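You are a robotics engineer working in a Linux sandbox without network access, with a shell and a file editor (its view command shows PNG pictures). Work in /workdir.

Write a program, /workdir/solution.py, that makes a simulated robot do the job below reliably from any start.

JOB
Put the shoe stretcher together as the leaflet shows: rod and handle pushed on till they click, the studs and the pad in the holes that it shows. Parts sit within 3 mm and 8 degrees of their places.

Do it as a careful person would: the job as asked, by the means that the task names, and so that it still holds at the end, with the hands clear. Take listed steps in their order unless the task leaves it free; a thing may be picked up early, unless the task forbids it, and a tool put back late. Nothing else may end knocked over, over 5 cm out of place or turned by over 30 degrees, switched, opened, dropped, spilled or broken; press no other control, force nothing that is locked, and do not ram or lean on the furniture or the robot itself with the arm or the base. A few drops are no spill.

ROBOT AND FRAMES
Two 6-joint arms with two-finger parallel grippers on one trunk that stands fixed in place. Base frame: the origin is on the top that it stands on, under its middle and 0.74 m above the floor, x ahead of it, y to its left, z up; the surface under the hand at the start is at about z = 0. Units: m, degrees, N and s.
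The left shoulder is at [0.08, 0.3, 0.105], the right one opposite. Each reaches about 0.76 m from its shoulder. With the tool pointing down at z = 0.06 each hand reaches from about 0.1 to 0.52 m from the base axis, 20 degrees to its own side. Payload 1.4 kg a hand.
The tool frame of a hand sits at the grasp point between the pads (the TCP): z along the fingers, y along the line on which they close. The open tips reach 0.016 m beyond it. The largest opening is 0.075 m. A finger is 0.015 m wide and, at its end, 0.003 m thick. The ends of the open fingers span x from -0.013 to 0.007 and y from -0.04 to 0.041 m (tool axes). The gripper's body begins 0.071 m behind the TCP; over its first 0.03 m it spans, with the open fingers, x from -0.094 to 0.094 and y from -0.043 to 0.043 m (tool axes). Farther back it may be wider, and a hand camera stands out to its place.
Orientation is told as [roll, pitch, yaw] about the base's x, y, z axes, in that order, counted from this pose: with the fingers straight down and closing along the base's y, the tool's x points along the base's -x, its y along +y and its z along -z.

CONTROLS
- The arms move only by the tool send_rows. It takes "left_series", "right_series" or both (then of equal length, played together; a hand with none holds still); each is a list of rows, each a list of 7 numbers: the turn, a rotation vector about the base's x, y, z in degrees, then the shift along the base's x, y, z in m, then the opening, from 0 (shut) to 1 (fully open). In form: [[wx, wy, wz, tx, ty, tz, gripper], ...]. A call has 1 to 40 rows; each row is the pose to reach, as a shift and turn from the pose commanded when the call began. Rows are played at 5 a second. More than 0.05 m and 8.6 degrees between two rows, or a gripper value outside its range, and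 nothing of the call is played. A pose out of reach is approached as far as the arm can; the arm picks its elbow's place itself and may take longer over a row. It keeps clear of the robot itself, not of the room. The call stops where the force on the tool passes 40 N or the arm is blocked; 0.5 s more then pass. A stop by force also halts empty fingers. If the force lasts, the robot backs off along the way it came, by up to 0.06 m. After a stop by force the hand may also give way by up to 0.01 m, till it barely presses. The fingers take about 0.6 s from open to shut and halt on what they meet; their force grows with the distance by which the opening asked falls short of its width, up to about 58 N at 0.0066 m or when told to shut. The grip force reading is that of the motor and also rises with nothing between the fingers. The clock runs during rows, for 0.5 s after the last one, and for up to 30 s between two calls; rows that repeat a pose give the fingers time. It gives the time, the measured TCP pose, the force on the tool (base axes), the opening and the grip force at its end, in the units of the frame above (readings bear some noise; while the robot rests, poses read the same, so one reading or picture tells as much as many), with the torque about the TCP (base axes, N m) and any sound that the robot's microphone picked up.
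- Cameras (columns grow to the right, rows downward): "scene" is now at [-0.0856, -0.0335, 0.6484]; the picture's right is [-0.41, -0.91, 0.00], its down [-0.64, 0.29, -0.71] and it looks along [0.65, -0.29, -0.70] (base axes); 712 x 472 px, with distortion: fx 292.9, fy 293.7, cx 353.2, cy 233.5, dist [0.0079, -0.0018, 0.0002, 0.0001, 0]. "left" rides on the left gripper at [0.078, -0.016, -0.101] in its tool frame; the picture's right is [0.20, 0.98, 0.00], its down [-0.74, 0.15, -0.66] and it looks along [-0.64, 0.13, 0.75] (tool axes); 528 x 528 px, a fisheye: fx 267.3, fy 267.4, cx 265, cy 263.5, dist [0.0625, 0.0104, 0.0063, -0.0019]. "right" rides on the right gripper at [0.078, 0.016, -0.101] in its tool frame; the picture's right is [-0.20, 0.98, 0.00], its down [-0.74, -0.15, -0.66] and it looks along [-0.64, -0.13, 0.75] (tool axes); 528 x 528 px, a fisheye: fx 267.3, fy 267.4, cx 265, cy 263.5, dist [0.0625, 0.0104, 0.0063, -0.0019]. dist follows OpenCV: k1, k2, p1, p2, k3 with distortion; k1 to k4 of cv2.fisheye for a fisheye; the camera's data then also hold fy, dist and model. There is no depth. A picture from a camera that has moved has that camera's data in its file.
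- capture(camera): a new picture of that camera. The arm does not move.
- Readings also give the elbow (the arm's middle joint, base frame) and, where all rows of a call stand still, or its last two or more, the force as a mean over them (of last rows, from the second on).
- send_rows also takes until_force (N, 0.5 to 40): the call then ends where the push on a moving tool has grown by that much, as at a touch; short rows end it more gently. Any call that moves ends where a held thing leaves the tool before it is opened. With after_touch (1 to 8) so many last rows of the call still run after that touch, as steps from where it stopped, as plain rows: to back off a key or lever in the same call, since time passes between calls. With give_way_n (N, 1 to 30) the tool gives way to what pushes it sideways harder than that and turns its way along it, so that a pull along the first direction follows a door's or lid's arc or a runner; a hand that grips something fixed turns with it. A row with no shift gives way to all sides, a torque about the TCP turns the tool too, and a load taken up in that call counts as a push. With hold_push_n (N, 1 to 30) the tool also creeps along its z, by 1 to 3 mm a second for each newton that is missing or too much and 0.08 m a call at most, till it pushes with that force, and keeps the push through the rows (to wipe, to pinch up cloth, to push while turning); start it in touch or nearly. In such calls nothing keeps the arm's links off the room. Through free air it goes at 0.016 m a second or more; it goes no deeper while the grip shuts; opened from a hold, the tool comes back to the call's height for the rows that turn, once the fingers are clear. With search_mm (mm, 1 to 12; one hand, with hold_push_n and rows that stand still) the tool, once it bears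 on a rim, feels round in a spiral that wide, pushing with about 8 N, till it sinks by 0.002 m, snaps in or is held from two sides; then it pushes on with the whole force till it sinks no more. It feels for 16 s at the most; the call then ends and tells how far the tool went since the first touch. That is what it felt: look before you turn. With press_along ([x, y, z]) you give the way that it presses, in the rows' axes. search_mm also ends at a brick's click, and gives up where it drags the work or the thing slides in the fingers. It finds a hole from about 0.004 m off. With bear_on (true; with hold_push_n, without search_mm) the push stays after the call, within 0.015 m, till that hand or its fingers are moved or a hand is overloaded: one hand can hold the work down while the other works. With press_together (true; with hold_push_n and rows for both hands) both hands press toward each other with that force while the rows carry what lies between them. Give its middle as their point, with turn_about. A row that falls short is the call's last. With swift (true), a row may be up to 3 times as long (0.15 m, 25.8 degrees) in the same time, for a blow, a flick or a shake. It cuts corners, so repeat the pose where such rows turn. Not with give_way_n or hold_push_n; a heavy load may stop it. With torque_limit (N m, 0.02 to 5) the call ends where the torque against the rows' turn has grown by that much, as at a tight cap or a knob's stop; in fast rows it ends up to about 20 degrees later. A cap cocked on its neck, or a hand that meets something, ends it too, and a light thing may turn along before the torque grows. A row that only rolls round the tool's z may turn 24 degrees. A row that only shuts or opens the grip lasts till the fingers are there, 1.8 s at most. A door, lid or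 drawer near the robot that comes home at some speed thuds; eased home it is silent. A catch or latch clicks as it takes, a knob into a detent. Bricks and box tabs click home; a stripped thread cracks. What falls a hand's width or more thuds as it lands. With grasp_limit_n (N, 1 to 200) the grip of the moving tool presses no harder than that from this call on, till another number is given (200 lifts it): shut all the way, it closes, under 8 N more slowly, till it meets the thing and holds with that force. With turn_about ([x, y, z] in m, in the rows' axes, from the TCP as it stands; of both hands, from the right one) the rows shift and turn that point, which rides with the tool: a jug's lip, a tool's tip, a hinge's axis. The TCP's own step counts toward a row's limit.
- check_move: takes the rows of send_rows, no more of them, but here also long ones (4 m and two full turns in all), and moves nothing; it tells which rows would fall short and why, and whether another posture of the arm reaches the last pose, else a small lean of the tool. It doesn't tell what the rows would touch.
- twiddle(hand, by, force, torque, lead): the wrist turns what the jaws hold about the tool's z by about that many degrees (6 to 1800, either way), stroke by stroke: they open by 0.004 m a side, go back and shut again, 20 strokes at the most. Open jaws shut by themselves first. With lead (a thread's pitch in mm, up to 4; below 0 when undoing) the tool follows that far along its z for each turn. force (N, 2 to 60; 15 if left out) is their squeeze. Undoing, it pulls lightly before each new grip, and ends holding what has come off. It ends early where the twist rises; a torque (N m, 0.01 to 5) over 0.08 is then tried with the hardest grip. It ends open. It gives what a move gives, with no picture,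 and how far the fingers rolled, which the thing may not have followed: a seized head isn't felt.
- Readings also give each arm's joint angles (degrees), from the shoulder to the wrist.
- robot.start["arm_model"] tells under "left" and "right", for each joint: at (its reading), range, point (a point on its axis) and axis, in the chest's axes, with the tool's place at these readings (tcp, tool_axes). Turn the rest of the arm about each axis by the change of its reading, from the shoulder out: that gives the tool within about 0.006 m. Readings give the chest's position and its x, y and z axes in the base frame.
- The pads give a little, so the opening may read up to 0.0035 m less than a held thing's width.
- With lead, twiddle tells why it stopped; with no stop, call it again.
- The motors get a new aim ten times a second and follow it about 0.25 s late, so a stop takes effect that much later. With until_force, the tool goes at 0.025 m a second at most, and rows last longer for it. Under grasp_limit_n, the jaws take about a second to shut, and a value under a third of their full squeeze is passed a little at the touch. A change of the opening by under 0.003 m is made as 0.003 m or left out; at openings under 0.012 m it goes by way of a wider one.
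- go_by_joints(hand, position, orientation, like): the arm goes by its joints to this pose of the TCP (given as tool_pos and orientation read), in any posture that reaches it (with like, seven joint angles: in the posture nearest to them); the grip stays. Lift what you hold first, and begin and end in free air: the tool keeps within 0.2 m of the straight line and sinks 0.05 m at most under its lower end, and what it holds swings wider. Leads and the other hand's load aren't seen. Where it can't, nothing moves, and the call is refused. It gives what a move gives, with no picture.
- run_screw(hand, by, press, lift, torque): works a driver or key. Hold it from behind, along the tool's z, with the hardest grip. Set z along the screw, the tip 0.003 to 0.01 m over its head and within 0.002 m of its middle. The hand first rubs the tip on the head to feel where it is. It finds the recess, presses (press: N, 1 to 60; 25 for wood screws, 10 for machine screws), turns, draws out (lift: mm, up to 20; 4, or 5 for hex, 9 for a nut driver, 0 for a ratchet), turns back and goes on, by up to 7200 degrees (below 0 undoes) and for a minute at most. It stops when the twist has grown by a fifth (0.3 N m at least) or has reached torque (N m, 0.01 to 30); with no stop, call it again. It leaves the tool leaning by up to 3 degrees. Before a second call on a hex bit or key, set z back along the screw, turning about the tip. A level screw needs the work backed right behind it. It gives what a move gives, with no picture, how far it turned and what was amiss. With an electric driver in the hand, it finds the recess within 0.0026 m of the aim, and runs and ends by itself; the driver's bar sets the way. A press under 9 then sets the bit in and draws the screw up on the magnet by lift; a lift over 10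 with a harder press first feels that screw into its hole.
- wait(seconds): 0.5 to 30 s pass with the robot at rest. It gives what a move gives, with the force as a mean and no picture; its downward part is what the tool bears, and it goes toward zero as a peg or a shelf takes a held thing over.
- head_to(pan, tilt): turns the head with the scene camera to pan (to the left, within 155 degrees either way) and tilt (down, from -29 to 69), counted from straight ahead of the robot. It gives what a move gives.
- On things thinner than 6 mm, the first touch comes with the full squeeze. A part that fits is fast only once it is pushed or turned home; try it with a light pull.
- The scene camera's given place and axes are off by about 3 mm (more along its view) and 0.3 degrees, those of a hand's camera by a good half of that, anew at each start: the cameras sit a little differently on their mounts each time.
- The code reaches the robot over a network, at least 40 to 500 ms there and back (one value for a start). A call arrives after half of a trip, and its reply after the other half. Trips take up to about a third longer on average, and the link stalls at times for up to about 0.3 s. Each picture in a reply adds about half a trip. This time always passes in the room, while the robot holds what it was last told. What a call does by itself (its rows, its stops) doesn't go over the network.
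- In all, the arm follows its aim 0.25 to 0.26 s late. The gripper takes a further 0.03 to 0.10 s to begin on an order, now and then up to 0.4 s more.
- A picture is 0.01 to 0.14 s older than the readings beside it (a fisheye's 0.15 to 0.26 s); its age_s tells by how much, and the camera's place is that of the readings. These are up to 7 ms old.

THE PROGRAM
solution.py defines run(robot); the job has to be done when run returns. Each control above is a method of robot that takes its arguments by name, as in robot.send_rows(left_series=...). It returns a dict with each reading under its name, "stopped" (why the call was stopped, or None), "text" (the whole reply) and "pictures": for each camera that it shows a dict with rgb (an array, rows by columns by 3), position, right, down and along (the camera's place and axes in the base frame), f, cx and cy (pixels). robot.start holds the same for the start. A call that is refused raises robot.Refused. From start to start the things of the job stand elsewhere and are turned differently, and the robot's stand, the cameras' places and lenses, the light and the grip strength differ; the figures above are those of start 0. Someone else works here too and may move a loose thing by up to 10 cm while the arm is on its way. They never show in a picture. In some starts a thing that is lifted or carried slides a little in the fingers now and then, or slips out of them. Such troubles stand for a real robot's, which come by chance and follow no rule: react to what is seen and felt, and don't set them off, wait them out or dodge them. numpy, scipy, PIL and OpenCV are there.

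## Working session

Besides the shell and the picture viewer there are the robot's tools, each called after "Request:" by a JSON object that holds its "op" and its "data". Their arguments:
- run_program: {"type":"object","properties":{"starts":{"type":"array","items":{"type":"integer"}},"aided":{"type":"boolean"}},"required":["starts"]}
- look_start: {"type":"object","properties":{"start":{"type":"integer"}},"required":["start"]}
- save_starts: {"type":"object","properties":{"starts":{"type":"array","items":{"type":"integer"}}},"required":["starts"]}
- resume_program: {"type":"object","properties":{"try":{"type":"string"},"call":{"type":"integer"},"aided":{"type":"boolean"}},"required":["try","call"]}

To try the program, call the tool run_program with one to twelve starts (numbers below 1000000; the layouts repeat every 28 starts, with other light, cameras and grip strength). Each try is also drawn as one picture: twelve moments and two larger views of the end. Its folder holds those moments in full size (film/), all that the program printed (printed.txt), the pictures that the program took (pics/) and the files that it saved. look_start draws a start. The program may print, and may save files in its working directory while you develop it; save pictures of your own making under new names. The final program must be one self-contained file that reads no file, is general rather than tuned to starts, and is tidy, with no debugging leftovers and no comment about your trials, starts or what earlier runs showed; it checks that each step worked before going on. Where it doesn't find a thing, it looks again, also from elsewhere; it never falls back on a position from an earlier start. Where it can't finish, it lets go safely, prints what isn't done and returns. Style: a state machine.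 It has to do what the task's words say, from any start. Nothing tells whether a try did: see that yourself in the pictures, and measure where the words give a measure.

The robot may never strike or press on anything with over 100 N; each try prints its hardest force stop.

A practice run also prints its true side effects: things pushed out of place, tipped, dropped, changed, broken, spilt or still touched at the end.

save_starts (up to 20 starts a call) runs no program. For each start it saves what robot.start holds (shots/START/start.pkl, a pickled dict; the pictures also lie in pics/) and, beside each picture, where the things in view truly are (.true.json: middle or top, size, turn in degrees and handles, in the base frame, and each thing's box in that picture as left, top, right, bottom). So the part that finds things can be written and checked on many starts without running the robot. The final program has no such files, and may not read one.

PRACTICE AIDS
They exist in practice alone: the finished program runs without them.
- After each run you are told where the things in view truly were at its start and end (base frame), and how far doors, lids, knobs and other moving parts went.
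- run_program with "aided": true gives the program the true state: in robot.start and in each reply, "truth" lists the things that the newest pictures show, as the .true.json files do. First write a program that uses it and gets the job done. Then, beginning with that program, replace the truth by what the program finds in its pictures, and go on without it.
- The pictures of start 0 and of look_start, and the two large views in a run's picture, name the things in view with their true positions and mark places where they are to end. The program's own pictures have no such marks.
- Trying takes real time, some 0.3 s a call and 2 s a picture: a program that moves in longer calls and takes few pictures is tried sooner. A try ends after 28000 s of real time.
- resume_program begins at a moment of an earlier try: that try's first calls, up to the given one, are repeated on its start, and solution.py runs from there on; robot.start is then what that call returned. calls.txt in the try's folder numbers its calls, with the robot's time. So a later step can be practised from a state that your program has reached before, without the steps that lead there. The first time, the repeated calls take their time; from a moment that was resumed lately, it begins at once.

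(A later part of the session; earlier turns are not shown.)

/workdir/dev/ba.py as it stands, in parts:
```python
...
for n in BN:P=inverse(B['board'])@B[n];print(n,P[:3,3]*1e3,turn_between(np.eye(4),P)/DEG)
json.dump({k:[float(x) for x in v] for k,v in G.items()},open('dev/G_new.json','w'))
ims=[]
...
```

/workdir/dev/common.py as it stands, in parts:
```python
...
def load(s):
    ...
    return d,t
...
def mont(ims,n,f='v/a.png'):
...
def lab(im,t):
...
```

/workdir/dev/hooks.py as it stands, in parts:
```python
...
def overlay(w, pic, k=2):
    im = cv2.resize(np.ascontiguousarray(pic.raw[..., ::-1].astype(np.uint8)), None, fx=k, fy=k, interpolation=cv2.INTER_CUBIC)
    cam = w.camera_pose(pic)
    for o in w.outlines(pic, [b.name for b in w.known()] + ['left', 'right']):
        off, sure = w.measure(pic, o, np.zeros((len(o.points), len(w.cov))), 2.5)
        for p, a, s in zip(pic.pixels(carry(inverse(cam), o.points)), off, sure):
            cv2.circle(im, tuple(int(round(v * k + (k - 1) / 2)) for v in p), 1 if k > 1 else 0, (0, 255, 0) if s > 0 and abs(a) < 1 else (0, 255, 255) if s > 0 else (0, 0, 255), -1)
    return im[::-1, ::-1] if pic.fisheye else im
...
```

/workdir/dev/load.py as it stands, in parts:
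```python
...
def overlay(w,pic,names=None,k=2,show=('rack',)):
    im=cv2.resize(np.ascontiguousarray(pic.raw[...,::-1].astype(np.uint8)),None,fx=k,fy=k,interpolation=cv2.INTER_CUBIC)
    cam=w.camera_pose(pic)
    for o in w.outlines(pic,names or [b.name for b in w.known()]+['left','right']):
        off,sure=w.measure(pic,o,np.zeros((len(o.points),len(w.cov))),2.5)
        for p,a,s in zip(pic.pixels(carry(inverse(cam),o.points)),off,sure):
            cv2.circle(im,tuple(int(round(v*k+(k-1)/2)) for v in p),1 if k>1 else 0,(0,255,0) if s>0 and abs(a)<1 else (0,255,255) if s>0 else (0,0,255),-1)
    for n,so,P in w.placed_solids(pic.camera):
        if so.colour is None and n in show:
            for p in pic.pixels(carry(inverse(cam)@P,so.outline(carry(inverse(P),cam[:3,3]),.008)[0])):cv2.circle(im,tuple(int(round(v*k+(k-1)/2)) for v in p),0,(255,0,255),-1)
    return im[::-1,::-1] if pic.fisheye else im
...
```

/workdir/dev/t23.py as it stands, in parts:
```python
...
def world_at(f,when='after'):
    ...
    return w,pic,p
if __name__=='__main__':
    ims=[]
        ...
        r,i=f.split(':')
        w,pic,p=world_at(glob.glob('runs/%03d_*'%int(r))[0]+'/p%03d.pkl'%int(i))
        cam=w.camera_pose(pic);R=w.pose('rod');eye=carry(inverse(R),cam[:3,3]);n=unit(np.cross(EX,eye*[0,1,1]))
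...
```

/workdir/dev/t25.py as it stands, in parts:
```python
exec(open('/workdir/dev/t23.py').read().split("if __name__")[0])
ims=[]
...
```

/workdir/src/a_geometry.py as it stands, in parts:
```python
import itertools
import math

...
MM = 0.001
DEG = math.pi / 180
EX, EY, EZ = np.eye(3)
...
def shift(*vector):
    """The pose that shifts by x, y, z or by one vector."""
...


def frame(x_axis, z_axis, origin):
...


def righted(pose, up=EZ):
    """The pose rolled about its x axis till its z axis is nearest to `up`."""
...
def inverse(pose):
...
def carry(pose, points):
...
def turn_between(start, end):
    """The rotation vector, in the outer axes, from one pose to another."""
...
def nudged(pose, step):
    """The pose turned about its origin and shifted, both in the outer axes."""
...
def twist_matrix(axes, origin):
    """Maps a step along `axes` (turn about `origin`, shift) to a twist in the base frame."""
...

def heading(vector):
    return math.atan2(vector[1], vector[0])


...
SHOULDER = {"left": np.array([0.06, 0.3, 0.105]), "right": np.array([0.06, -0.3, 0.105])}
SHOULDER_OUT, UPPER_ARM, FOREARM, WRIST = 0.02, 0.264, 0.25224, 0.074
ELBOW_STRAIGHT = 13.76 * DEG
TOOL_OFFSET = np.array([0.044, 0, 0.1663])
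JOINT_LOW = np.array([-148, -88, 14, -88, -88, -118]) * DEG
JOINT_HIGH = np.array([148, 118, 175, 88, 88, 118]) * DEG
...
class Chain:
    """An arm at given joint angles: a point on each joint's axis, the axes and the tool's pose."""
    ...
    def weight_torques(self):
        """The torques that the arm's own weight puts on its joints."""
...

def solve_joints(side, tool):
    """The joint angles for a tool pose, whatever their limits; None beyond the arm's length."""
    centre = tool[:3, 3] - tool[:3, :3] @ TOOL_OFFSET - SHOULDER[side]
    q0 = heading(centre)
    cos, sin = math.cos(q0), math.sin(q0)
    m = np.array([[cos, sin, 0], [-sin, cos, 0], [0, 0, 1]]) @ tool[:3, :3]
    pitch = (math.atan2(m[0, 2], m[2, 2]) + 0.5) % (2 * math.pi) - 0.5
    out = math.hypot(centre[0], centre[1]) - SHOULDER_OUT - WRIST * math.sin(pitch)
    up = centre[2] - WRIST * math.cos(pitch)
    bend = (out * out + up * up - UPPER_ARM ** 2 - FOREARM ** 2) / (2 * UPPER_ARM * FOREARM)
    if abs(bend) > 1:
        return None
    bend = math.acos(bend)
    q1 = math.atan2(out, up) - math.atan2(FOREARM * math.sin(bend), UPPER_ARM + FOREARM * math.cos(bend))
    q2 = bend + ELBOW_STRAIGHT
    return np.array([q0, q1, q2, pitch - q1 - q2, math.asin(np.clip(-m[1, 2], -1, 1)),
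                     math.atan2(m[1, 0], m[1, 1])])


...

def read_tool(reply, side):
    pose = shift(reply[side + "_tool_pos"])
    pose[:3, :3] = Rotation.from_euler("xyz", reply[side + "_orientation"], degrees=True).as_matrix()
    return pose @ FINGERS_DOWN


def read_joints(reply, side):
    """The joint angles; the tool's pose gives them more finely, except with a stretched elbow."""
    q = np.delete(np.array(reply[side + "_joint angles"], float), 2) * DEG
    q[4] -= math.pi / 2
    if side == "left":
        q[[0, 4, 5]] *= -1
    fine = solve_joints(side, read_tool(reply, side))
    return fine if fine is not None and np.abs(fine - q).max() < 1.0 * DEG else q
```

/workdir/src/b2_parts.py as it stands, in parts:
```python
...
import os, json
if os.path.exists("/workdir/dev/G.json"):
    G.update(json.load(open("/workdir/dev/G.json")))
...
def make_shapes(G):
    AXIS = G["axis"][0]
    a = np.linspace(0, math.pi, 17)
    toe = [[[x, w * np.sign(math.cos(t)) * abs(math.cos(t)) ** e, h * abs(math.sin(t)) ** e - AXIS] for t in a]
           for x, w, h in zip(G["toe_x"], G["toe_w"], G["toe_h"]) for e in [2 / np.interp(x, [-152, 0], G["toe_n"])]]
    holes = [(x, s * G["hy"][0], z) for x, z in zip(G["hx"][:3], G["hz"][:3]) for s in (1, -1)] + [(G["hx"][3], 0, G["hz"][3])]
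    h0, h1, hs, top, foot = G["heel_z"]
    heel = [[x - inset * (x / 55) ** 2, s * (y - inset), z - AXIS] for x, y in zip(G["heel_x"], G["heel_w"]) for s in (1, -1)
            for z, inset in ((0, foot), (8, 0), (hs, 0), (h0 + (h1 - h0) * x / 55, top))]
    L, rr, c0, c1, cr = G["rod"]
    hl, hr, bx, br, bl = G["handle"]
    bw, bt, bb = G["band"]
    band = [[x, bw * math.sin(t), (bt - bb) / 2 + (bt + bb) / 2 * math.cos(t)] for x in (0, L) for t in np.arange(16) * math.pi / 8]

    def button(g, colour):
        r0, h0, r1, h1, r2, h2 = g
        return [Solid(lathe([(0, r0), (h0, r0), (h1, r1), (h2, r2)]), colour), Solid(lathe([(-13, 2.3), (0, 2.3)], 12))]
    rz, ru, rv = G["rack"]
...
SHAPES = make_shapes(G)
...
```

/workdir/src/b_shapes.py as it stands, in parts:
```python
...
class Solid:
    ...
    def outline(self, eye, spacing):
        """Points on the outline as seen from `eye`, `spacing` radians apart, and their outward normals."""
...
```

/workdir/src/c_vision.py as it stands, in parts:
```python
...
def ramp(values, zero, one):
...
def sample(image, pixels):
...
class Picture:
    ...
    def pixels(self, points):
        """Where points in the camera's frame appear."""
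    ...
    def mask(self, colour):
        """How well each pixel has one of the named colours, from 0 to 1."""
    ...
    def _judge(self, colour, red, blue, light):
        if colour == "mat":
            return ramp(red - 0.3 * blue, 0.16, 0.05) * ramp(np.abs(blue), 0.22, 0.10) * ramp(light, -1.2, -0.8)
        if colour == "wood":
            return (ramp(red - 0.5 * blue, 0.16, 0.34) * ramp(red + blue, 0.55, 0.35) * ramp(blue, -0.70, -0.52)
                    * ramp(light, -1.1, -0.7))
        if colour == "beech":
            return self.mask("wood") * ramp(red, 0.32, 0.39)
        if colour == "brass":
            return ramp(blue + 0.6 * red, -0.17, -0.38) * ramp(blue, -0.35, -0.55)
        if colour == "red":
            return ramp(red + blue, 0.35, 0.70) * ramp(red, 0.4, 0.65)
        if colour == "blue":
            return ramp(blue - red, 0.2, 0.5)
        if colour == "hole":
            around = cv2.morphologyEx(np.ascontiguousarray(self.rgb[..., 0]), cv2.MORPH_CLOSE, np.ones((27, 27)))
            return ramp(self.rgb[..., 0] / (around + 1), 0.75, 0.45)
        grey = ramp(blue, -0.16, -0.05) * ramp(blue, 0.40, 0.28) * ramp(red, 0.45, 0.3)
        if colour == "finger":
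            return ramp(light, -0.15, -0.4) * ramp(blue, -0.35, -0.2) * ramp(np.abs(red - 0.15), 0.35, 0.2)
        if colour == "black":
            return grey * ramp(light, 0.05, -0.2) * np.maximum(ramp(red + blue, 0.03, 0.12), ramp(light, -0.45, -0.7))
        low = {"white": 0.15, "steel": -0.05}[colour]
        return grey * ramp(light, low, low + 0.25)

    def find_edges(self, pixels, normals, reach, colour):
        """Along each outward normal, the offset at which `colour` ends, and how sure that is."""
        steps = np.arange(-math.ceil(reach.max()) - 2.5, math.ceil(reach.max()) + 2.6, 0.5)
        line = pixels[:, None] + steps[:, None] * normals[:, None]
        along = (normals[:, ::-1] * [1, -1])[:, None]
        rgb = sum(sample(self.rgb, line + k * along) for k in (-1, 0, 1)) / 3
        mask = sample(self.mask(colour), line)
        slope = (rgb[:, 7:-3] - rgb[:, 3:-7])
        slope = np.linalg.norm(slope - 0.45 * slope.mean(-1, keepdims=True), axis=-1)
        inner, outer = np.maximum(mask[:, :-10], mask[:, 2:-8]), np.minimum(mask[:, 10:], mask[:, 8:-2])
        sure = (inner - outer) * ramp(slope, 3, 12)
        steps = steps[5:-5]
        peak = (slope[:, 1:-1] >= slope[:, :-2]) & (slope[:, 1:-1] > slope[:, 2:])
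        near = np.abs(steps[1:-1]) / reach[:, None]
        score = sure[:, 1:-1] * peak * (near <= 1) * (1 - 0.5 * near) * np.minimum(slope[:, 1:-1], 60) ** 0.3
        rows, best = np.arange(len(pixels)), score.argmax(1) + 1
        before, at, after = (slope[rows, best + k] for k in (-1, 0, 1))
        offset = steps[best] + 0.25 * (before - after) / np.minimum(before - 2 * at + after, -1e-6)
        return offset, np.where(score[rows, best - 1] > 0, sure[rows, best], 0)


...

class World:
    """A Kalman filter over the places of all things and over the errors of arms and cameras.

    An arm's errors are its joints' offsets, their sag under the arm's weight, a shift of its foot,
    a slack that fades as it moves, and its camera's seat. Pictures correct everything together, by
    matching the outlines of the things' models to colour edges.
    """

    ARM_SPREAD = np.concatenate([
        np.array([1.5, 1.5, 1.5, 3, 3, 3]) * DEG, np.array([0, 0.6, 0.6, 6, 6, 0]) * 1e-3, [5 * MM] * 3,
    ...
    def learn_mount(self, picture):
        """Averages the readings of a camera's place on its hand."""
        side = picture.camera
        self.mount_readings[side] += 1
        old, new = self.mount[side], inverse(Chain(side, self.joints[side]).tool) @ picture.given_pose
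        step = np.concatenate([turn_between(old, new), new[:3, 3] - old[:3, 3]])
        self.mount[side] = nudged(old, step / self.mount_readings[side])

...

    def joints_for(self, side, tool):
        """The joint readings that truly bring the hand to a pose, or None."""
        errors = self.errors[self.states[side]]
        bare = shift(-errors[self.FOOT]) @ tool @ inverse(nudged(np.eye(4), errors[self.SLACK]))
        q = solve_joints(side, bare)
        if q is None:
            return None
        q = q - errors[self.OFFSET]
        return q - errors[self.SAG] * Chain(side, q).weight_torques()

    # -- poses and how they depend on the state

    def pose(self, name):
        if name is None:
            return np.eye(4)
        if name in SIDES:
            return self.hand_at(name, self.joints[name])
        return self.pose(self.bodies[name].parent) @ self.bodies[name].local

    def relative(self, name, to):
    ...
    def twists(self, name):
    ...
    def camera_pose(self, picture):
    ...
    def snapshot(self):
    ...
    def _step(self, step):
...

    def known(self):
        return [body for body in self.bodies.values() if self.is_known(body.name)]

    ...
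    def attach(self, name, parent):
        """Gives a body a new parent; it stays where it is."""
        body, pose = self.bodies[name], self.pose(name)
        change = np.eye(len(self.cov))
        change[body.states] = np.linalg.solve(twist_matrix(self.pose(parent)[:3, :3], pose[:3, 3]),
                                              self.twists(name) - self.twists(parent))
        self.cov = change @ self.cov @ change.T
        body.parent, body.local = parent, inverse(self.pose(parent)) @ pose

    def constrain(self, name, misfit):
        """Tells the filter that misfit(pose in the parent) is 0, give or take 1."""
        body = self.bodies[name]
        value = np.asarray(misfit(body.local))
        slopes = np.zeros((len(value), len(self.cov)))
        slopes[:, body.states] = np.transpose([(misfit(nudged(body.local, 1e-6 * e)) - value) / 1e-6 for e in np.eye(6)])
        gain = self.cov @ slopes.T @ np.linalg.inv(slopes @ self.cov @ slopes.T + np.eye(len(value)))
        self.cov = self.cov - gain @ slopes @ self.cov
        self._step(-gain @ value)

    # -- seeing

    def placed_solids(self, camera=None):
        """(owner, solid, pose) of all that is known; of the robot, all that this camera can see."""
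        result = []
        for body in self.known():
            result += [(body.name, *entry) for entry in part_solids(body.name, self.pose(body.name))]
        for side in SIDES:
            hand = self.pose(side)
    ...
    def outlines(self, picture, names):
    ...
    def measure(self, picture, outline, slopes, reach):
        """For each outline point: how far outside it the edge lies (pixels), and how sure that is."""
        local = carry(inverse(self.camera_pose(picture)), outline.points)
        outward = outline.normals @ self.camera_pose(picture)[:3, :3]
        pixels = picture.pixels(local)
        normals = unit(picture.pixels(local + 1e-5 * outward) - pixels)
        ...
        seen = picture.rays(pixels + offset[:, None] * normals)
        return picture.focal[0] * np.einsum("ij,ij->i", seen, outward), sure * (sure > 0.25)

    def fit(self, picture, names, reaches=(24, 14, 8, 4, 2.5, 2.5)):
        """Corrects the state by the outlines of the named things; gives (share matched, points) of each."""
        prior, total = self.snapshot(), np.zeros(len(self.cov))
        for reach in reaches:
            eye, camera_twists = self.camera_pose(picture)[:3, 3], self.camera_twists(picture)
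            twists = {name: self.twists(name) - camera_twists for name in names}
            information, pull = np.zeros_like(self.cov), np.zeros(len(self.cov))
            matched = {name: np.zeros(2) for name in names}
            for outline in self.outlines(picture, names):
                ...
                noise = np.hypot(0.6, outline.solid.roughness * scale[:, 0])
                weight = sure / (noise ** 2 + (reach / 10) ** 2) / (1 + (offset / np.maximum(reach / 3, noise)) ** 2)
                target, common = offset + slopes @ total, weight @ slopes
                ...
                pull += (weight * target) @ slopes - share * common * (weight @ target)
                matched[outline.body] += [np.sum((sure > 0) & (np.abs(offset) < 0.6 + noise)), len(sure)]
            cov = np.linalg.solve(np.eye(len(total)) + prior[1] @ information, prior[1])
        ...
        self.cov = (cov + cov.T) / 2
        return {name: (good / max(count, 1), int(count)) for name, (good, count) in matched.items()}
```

```bash
cd /workdir && cp -r src src_v1 && python3 - <<'EOF'
import re
p='src/c_vision.py';s=open(p).read()
s=s.replace('''        low = {"white": 0.15, "steel": -0.05}[colour]
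        return grey * ramp(light, low, low + 0.25)
''','''        return grey * ramp(light, 0.15, 0.4)
''')
s=s.replace('''        if colour == "hole":
''','''        if colour == "steel":
            return ramp(red, 0.04, 0.11) * ramp(red - blue, 0.55, 0.35) * ramp(red, 0.33, 0.26) * ramp(light, -0.6, -0.4)
        if colour == "hole":
''')
s=s.replace('''        """Along each outward normal, the offset at which `colour` ends, and how sure that is."""
''','''        """Along each outward normal, the offset at which `colour` ends, and how sure that is.

        Sureness is -1 where the colour goes on past the outline, so that there is nothing to be seen.
        """
''')
s=s.replace('''        rgb = sum(sample(self.rgb, line + k * along) for k in (-1, 0, 1)) / 3
        mask''','''        signal = 300 * self.tones[0][..., None].repeat(2, -1) if colour == "steel" else self.rgb  # steel mirrors lamps
        rgb = sum(sample(signal, line + k * along) for k in (-1, 0, 1)) / 3
        mask''')
s=s.replace('''        return offset, np.where(score[rows, best - 1] > 0, sure[rows, best], 0)
''','''        sure = np.where(score[rows, best - 1] > 0, sure[rows, best], 0)
        blank = mask[:, np.abs(np.abs(np.arange(mask.shape[1]) - mask.shape[1] // 2) - 5) <= 1].min(1) > 0.25
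        return offset, np.where(sure > 0.25, sure, -1.0 * blank)
''')
s=s.replace('''np.einsum("ij,ij->i", seen, outward), sure * (sure > 0.25)''','''np.einsum("ij,ij->i", seen, outward), sure''')
s=s.replace('''matched = {name: np.zeros(2) for name in names}''','''matched = {name: np.zeros(3) for name in names}''')
s=s.replace('''weight = sure / (noise''','''weight = np.maximum(sure, 0) / (noise''')
s=s.replace('''[np.sum((sure > 0) & (np.abs(offset) < 0.6 + noise)), len(sure)]''','''[np.sum((sure > 0) & (np.abs(offset) < 0.6 + noise)), np.sum(sure >= 0), len(sure)]''')
s=s.replace('''        return {name: (good / max(count, 1), int(count)) for name, (good, count) in matched.items()}
''','''        return {name: Match(*counts) for name, counts in matched.items()}
''')
s=s.replace('''class World:
''','''class Match:
    """How a thing's outline agrees with a picture: points on an edge, points that tell anything, all points."""

    def __init__(self, agreed=0, telling=0, shown=0):
        self.agreed, self.telling, self.shown = agreed, telling, shown
        self.share = agreed / max(telling, 0.5 * shown, 1)

    def __add__(self, other):
        return Match(self.agreed + other.agreed, self.telling + other.telling, self.shown + other.shown)

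    def confirms(self):
        return self.agreed >= 12 and self.share >= 0.6

    def refutes(self):
        return self.telling >= 15 and self.agreed < 0.4 * self.telling


class World:
''')
open(p,'w').write(s)
p='src/b2_parts.py';s=open(p).read()
old=s[s.index('    h0, h1, hs, top, foot'):s.index('    L, rr, c0')]
new='''    h0, hs, top, foot, hf = G["heel_z"]
    heel = [[27.25 + (x - 27.25) * (1 - inset / 27), s * y * (1 - inset / 26), z - AXIS]
            for x, y in zip(G["heel_x"], G["heel_w"]) for s in (1, -1)
            for z, inset in ((0, foot), (hf, 0), (hs, 0), (h0, top))]
'''
s=s.replace(old,new)
open(p,'w').write(s)
import json
G=json.load(open('dev/G.json'))
G['heel_z']=[46,41,2.5,1.5,4];G['heel_x']=[.4,2,30,38,44,49,52,54.2];G['heel_w']=[25,26,26,25.6,23.3,19.5,15.3,7.4];G['band']=[3.8,4,2]
json.dump(G,open('dev/G.json','w'))
EOF
sed -i 's/(0, 255, 255) if s > 0 else (0, 0, 255)/(0, 255, 255) if s > 0 else (255, 128, 0) if s < 0 else (0, 0, 255)/' dev/hooks.py
sed -i 's/(0,255,255) if s>0 else (0,0,255)/(0,255,255) if s>0 else (255,128,0) if s<0 else (0,0,255)/' dev/load.py
cat > dev/ba2.py <<'EOF'
# shape BA: one body, each view with its own pose.  usage: ba2.py name keys views...
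exec(open('/workdir/dev/t23.py').read().split("if __name__")[0])
import copy
RealSolid=Solid
class Light:
    def __init__(s,corners,*a,**k): s.corners=np.asarray(corners,float)*MM
def light(G):
    global Solid
    Solid=Light
    try: return make_shapes(G)
    finally: Solid=RealSolid
def views(args):
    for a in args:
        r,ids=a.split(':')
        for part in ids.split(','):
            lo,hi=(part.split('-')*2)[:2]
            for i in range(int(lo),int(hi)+1):
                f=glob.glob('runs/%03d_*'%int(r))[0]+'/p%03d.pkl'%i
                if os.path.exists(f): yield '%s:%d'%(r,i),f
def ba(name,keys,V,prior=(.5,1.),reaches=(6,5,4,3,3,2.5,2.5)):
    G0=copy.deepcopy(G)
    for v in V:
        w=v['w'];v['P0']=v['P']=w.pose(name);w.bodies[name].parent=None
        for b in w.bodies.values():
            if b.parent==name: b.local=v['P']@b.local;b.parent=None
    for reach in reaches:
        S=make_shapes(G);N=6*len(V)+len(keys);H=np.zeros((N,N));g=np.zeros(N);L0=light(G)[name];Ls=[]
        for k,i in keys:
            G2=copy.deepcopy(G);G2[k][i]+=.01;Ls.append(light(G2)[name])
        stats={}
        for vi,v in enumerate(V):
            w,pic=v['w'],v['pic'];SHAPES.update(S);w.bodies[name].solids=S[name];w.bodies[name].local=P=v['P'];eye=w.camera_pose(pic)[:3,3]
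            for o in w.outlines(pic,[name]):
                off,sure=w.measure(pic,o,np.ones((len(o.points),len(w.cov)))*100,reach)
                sc=pic.focal[0]/np.linalg.norm(o.points-eye,axis=1);J=np.zeros((len(off),N))
                J[:,6*vi:6*vi+6]=sc[:,None]*np.hstack([np.cross(o.points-P[:3,3],o.normals),o.normals])
                si=S[name].index(o.solid);Q=righted(P) if o.solid.upright else P;nl=o.normals@Q[:3,:3];C=L0[si].corners
                h=nl@C.T;pl=carry(inverse(Q),o.points);near=h>h.max(1,keepdims=True)-2e-6
                wt=near/(np.linalg.norm(pl[:,None]-C,axis=2)+1e-7);wt/=wt.sum(1,keepdims=True)
                for j,L in enumerate(Ls):
                    dC=(L[si].corners-C)/.01
                    if np.abs(dC).max()>0: J[:,N-len(keys)+j]=sc*((nl@dC.T)*wt).sum(1)
                noise=np.hypot(.5,o.solid.roughness*sc*.6);W=np.maximum(sure,0)/noise**2/(1+(off/(reach/3))**2)
                H+=J.T@(W[:,None]*J);g+=J.T@(W*off);stats.setdefault(si,[]).append(np.c_[off,sure])
            sp=np.array([prior[0]*DEG]*3+[prior[1]*MM]*3)/2;i=np.arange(6*vi,6*vi+6);H[i,i]+=1/sp**2;g[i]-=np.r_[turn_between(v['P0'],P),P[:3,3]-v['P0'][:3,3]]/sp**2
        for j,(k,i) in enumerate(keys):
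            sp=.3 if k=='toe_n' else 1.;m=N-len(keys)+j;H[m,m]+=1/sp**2;g[m]-=(G[k][i]-G0[k][i])/sp**2
        x=np.linalg.solve(H,g)
        for vi,v in enumerate(V):v['P']=nudged(v['P'],x[6*vi:6*vi+6])
        for j,(k,i) in enumerate(keys):G[k][i]=round(float(G[k][i]+x[N-len(keys)+j]),2)
    for k,v in stats.items():
        v=np.vstack(v);ok=v[:,1]>0;print(k,len(v),'found %.2f blank %.2f mean %.2f sd %.2f'%(ok.mean(),(v[:,1]<0).mean(),v[ok,0].mean() if ok.any() else 0,v[ok,0].std() if ok.any() else 0))
    for k in dict(keys):print(k,G[k])
    json.dump({k:[float(x) for x in v] for k,v in G.items()},open('dev/G_new.json','w'))
def zoom(w,pic,name,size=400,names=None):
    cam=w.camera_pose(pic);P=w.pose(name);pts=np.vstack([carry(P,s.corners) for s in SHAPES[name]]);c=(pts.min(0)+pts.max(0))/2;r=np.linalg.norm(pts-c,axis=1).max()*1.2
    V=frame(np.cross(c-cam[:3,3],EZ),c-cam[:3,3],c)
    g=np.linspace(-r,r,size);Q=carry(V,np.stack([*np.meshgrid(g,g),np.zeros((size,size))],-1))
    im=np.ascontiguousarray((255*(sample(pic.raw,pic.pixels(carry(inverse(cam),Q)))[...,::-1].clip(0,255)/255)**.8).astype(np.uint8))
    D=np.linalg.norm(c-cam[:3,3])
    for o in w.outlines(pic,names or [name]):
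        off,sure=w.measure(pic,o,np.zeros((len(o.points),len(w.cov))),2.5);l=carry(inverse(V),o.points);l=l[:,:2]*(D/(D+l[:,2:]))
        for p,a,s in zip((l+r)/(2*r)*(size-1),off,sure):cv2.circle(im,tuple(int(round(v)) for v in p),1,(0,255,0) if s>0 and abs(a)<1 else (0,255,255) if s>0 else (255,128,0) if s<0 else (0,0,255),-1)
    return im
if __name__=='__main__':
    name=sys.argv[1];keys=[]
    for k in sys.argv[2].split(','):
        k,*ids=k.split('.');keys+=[(k,int(i)) for i in (ids or range(len(G[k])))]
    V=[]
    for n,f in views(sys.argv[3:]):
        w,pic,p=world_at(f);V.append(dict(n=n,w=w,pic=pic))
    ba(name,keys,V)
    mont([lab(zoom(v['w'],v['pic'],name),v['n']) for v in V[::1+(len(V)-1)//12]],4)
EOF
python3 dev/ba2.py heel heel_z.1.2.3.4,heel_x.0.7,heel_w,heel_ring.0 16:39,40,42,44,47,48,51,55 17:41,43,47,53,54,56,73
```

```text
0 1233 found 0.88 blank 0.00 mean -0.08 sd 0.67
1 530 found 1.00 blank 0.00 mean -0.08 sd 0.42
heel_z [46, 43.0, 3.23, 1.0, 3.35]
heel_x [0.95, 2, 30, 38, 44, 49, 52, 52.67]
heel_w [24.87, 25.66, 26.15, 25.17, 22.81, 19.13, 14.36, 7.32]
heel_ring [9.07, 0, 0.5, 53.9, 54.3]
```

View /workdir/v/a.png

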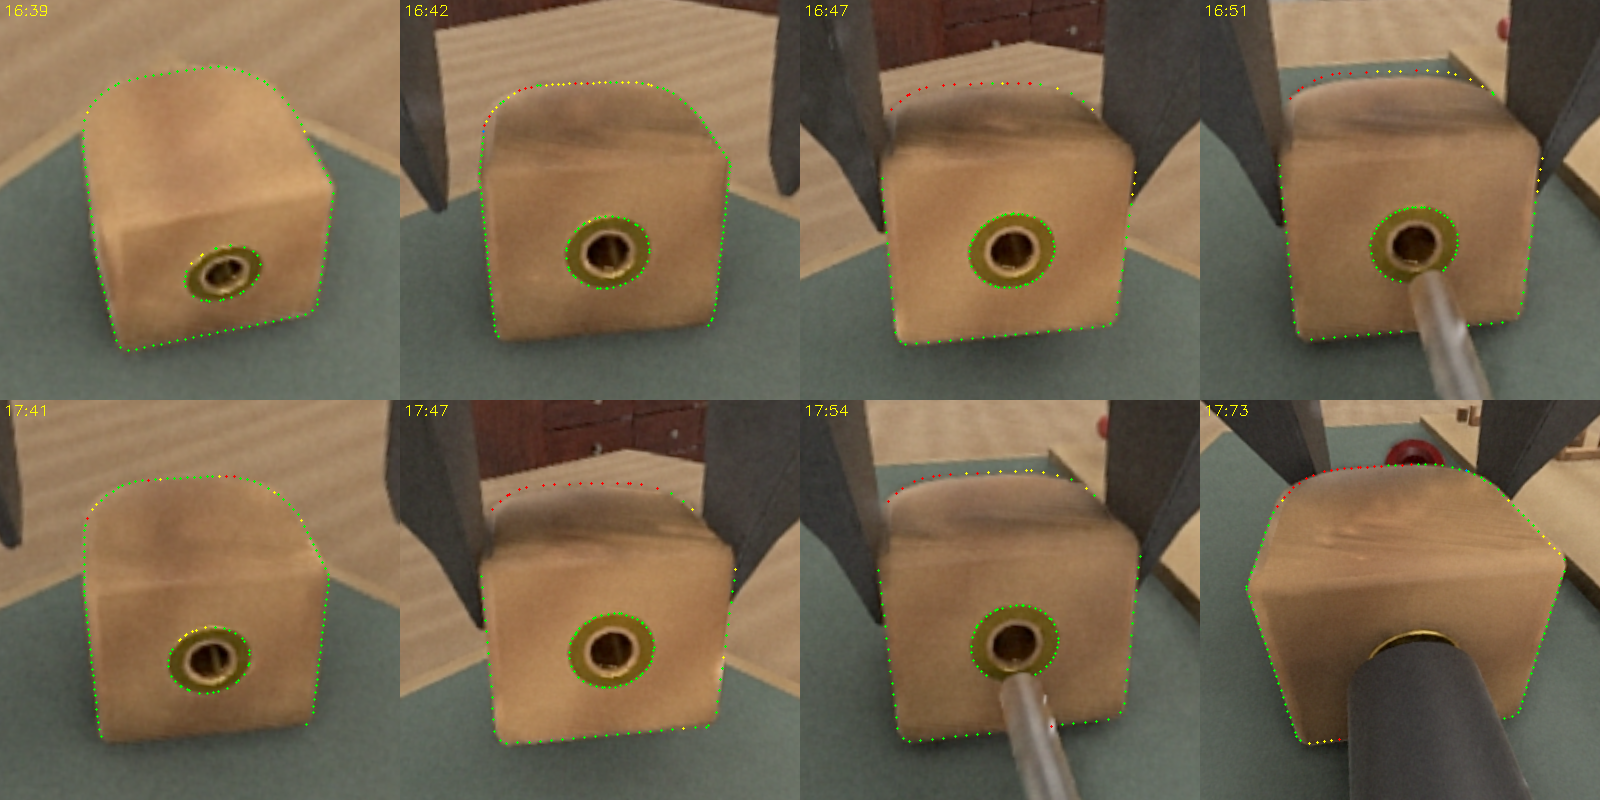

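```bash
cd /workdir && python3 - <<'EOF'
import json
G=json.load(open('dev/G_new.json'));G['heel_x'][0]=.7;G['heel_x'][7]=53.8;json.dump(G,open('dev/G.json','w'))
EOF
python3 dev/ba2.py rod band,rod.2.3.4 12:7-15 15:22,28-32 17:53-56 && cp v/a.png v/b.png && python3 dev/ba2.py spacer spacer 15:23-32
```

```text
0 1461 found 0.95 blank 0.00 mean -0.09 sd 0.69
1 349 found 0.95 blank 0.00 mean 0.01 sd 0.37
band [3.92, 4.01, 1.7]
rod [143.0, 4.0, 20.55, 26.49, 7.78]
0 513 found 0.89 blank 0.10 mean 0.05 sd 0.54
spacer [39.31, 11.8]
```

View /workdir/v/b.png

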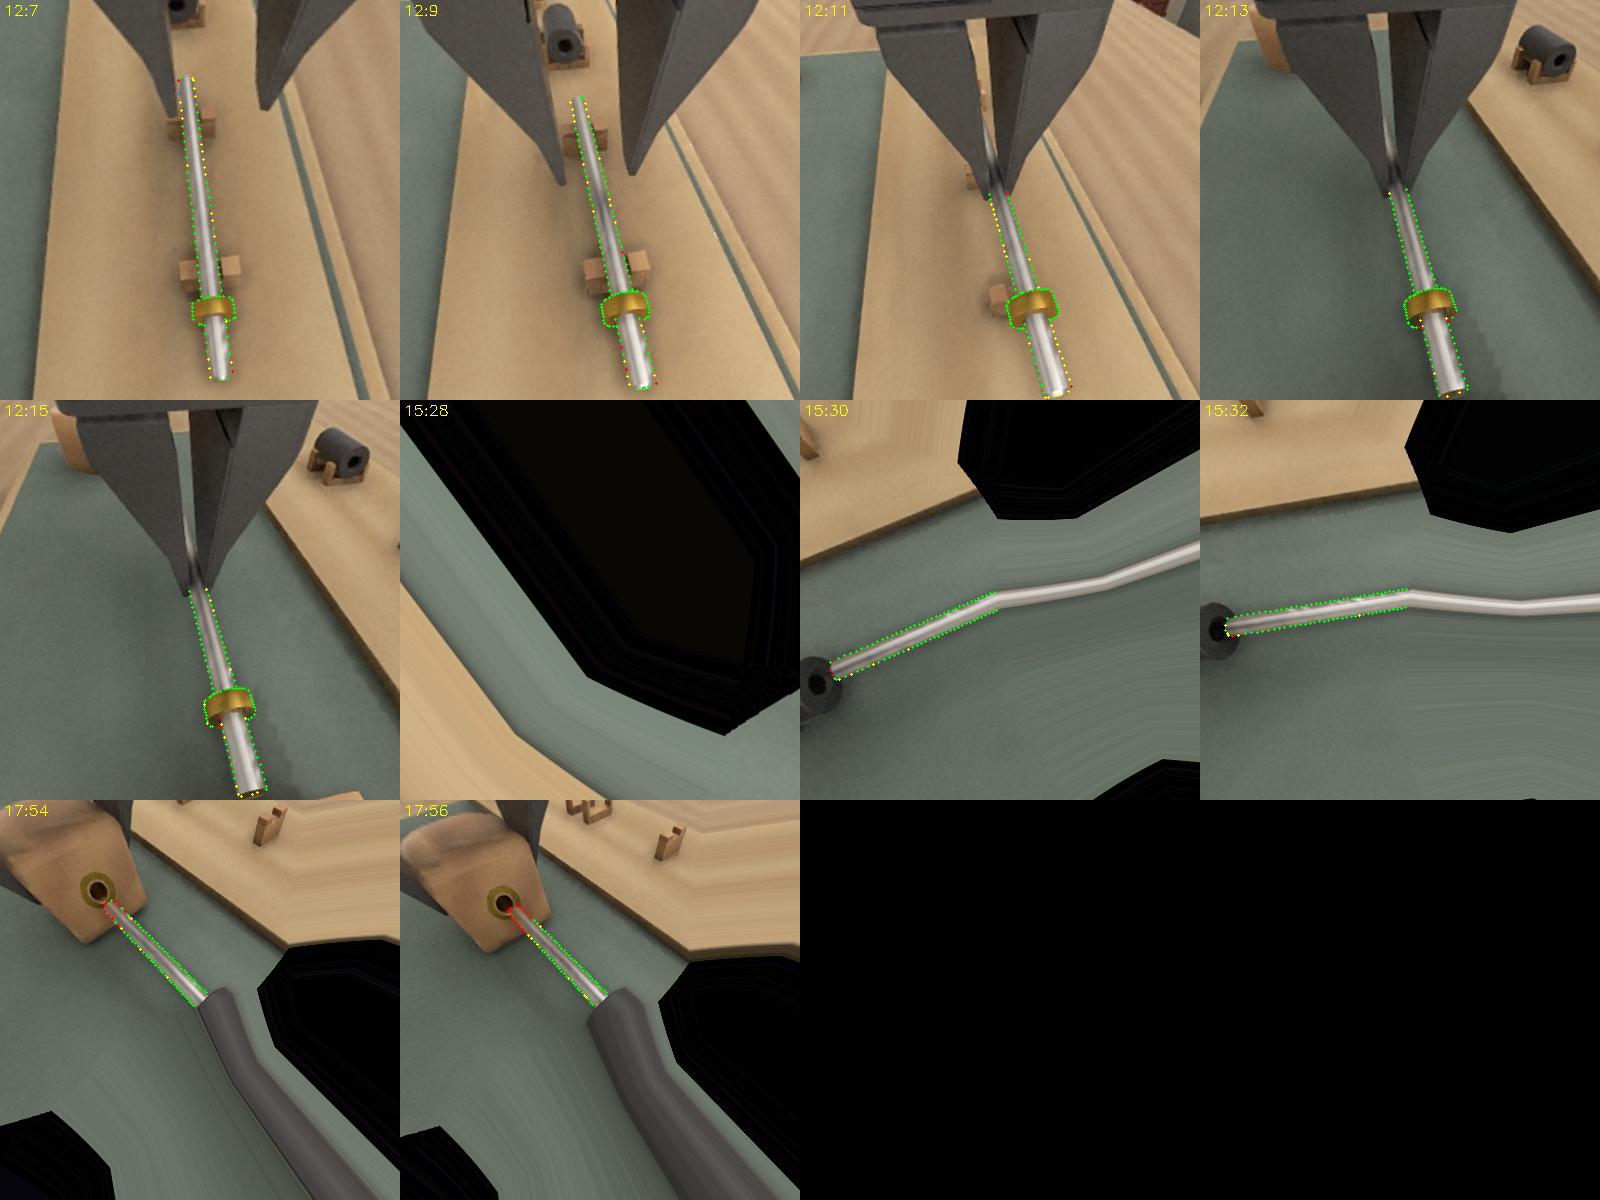

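```bash
cd /workdir && python3 - <<'EOF'
import json
G=json.load(open('dev/G.json'));G['band']=[3.8,4.0,1.8];G['rod']=[143,4,20.55,26.5,7.78];G['spacer']=[39.5,11.8];G['hr']=[2.55];json.dump(G,open('dev/G.json','w'))
p='src/a_geometry.py';s=open(p).read()
s=s.replace('import itertools\n','import enum\nimport itertools\n')
old=s[s.index('def solve_joints'):s.index('def read_tool')]
new='''def solve_joints(side, tools):
    """The joint angles for one tool pose or many, whatever their limits; NaN beyond the arm's length."""
    axes = tools[..., :3, :3]
    x, y, z = np.moveaxis(tools[..., :3, 3] - axes @ TOOL_OFFSET - SHOULDER[side], -1, 0)
    q0 = np.arctan2(y, x)
    cos, sin = np.cos(q0)[..., None], np.sin(q0)[..., None]
    outward, across = cos * axes[..., 0, :] + sin * axes[..., 1, :], cos * axes[..., 1, :] - sin * axes[..., 0, :]
    pitch = (np.arctan2(outward[..., 2], axes[..., 2, 2]) + 0.5) % (2 * math.pi) - 0.5
    out, up = np.hypot(x, y) - SHOULDER_OUT - WRIST * np.sin(pitch), z - WRIST * np.cos(pitch)
    bend = (out * out + up * up - UPPER_ARM ** 2 - FOREARM ** 2) / (2 * UPPER_ARM * FOREARM)
    bend = np.arccos(np.where(np.abs(bend) <= 1, bend, np.nan))
    q1 = np.arctan2(out, up) - np.arctan2(FOREARM * np.sin(bend), UPPER_ARM + FOREARM * np.cos(bend))
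    q2 = bend + ELBOW_STRAIGHT
    return np.stack([q0, q1, q2, pitch - q1 - q2, np.arcsin(np.clip(-across[..., 2], -1, 1)),
                     np.arctan2(across[..., 0], across[..., 1])], axis=-1)


def joint_room(q):
    """How far each joint is from its nearer limit (below 0: beyond it, or out of reach)."""
    return np.nan_to_num(np.minimum(q - JOINT_LOW, JOINT_HIGH - q), nan=-math.pi)


'''
s=s.replace(old,new)
s=s.replace("return fine if fine is not None and np.abs(fine - q).max() < 1.0 * DEG else q","return fine if np.abs(fine - q).max() < 1.0 * DEG else q")
s=s.replace('''def heading(vector):''','''def step_between(start, end):
    """The step that `nudged` takes from one pose to another."""
    return np.concatenate([turn_between(start, end), end[:3, 3] - start[:3, 3]])


def spread(degrees, millimetres):
    """The uncertainty of a pose: turns about and shifts along three axes."""
    return np.concatenate([np.broadcast_to(degrees, 3) * DEG, np.broadcast_to(millimetres, 3) * MM])


def heading(vector):''')
open(p,'w').write(s)

p='src/c_vision.py';s=open(p).read()
old=s[s.index('    def joints_for(self'):s.index('    # -- poses and how')]
new='''    def rough_joints(self, side, tools):
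        """The joint readings for one pose of the hand or many, but for the arm's sag."""
        errors = self.errors[self.states[side]]
        bare = shift(-errors[self.FOOT]) @ tools @ inverse(nudged(np.eye(4), errors[self.SLACK]))
        return solve_joints(side, bare) - errors[self.OFFSET]

    def joints_for(self, side, tool):
        """The joint readings that truly bring the hand to a pose."""
        q = self.rough_joints(side, tool)
        return q - self.errors[self.states[side]][self.SAG] * Chain(side, q).weight_torques()

'''
s=s.replace(old,new)
s=s.replace('''        step = np.concatenate([turn_between(old, new), new[:3, 3] - old[:3, 3]])
        self.mount[side] = nudged(old, step / self.mount_readings[side])''','''        self.mount[side] = nudged(old, step_between(old, new) / self.mount_readings[side])''')
old=s[s.index('    def constrain(self'):s.index('    # -- seeing')]
new='''    def constrain(self, name, reference, misfit):
        """Tells the filter that misfit(pose relative to `reference`) is 0, give or take 1."""
        pose = self.relative(name, reference)
        value = np.asarray(misfit(pose))
        slopes = np.transpose([(misfit(nudged(pose, 1e-6 * e)) - value) / 1e-6 for e in np.eye(6)])
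        slopes = slopes @ self._steps(name, reference)
        gain = self.cov @ slopes.T @ np.linalg.inv(slopes @ self.cov @ slopes.T + np.eye(len(value)))
        self.cov = self.cov - gain @ slopes @ self.cov
        self._step(-gain @ value)

    def _steps(self, name, reference):
        """How a body's pose relative to another depends on the state."""
        axes = twist_matrix(self.pose(reference)[:3, :3], self.pose(name)[:3, 3])
        return np.linalg.solve(axes, self.twists(name) - self.twists(reference))

'''
s=s.replace(old,new)
old=s[s.index('        body, pose = self.bodies[name], self.pose(name)\n        change'):s.index('    def constrain(self')]
new='''        body, change = self.bodies[name], np.eye(len(self.cov))
        change[body.states] = self._steps(name, parent)
        self.cov = change @ self.cov @ change.T
        body.parent, body.local = parent, self.relative(name, parent)

'''
s=s.replace(old,new)
s=s.replace('''    def known(self):''','''    def family(self, name):
        """A thing and all that is on it."""
        return [name] + [member for body in self.known() if body.parent == name for member in self.family(body.name)]

    def known(self):''')
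old=s[s.index('    def fit(self'):s.index('            eye, camera_twists')]
new='''    def fit(self, picture, names, reaches=(24, 14, 8, 4, 2.5, 2.5), passive=(), start=None):
        """Corrects the state by the outlines of the named things and gives the Match of each.

        The search for edges narrows through `reaches` (pixels) and begins a step `start` from the
        present state. `passive` things are only compared.
        """
        prior, total = self.snapshot(), np.zeros(len(self.cov)) if start is None else start
        self._step(total)
        for reach in reaches:
'''
s=s.replace(old,new)
s=s.replace('''weight = np.maximum(sure, 0) / (noise ** 2 + (reach / 10) ** 2) / (1 + (offset / np.maximum(reach / 3, noise)) ** 2)
''','''weight = np.maximum(sure, 0) * (outline.body not in passive) / (noise ** 2 + (reach / 10) ** 2)
                weight /= 1 + (offset / np.maximum(reach / 3, noise)) ** 2
''')
open(p,'w').write(s)
EOF
python3 - <<'EOF'
import pickle
d=pickle.load(open('/workdir/shots/4/start.pkl','rb'))
print([ (j['range']) for j in d['arm_model']['left']['joints']] if 'joints' in d['arm_model']['left'] else d['arm_model']['left'])
EOF
grep -h "held thing" runs/*/printed.txt | cut -c1-260 | head -3
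```

```text
{'at': [11.19, 3.92, 0.0, 99.02, 77.75, 89.68, 11.21], 'range': [[-148.0, 173.0], [-88.0, 118.0], [0.0, 0.0], [2.0, 175.0], [-88.0, 88.0], [2.0, 178.0], [-118.0, 118.0]], 'point': [[0.06, 0.3, -0.0409], [0.0796, 0.2961, 0.0], [0.0796, 0.2961, 0.0], [0.0973, 0.2926, 0.2634], [0.3448, 0.2436, 0.267], [0.3826, 0.2362, 0.1925], [0.3434, 0.2437, 0.1577]], 'axis': [[0.0, 0.0, -1.0], [0.1941, 0.981, 0.0], [0.0, 0.0, 0.0], [0.1941, 0.981, 0.0], [0.1941, 0.981, 0.0], [0.9809, -0.1941, -0.012], [0.0129, 0.0031, 0.9999]], 'slides': [False, False, False, False, False, False, False], 'tcp': [0.2977, 0.2433, 0.0273], 'tool_axes': [[-0.9999, -0.0003, 0.0129], [-0.0003, 1.0, -0.0031], [-0.0129, -0.0031, -0.9999]]}
   [64] send_rows stopped=stopped in row 6 (left hand): the held thing left the tool; the commanded pose is now the measured one stopped in row 6 (left hand): the held thing left the tool; the commanded pose is now the measured one ["right joints allow a turn 
<run_path>.Trouble: a move was stopped: stopped in row 6 (left hand): the held thing left the tool; the commanded pose is now the measured one
```

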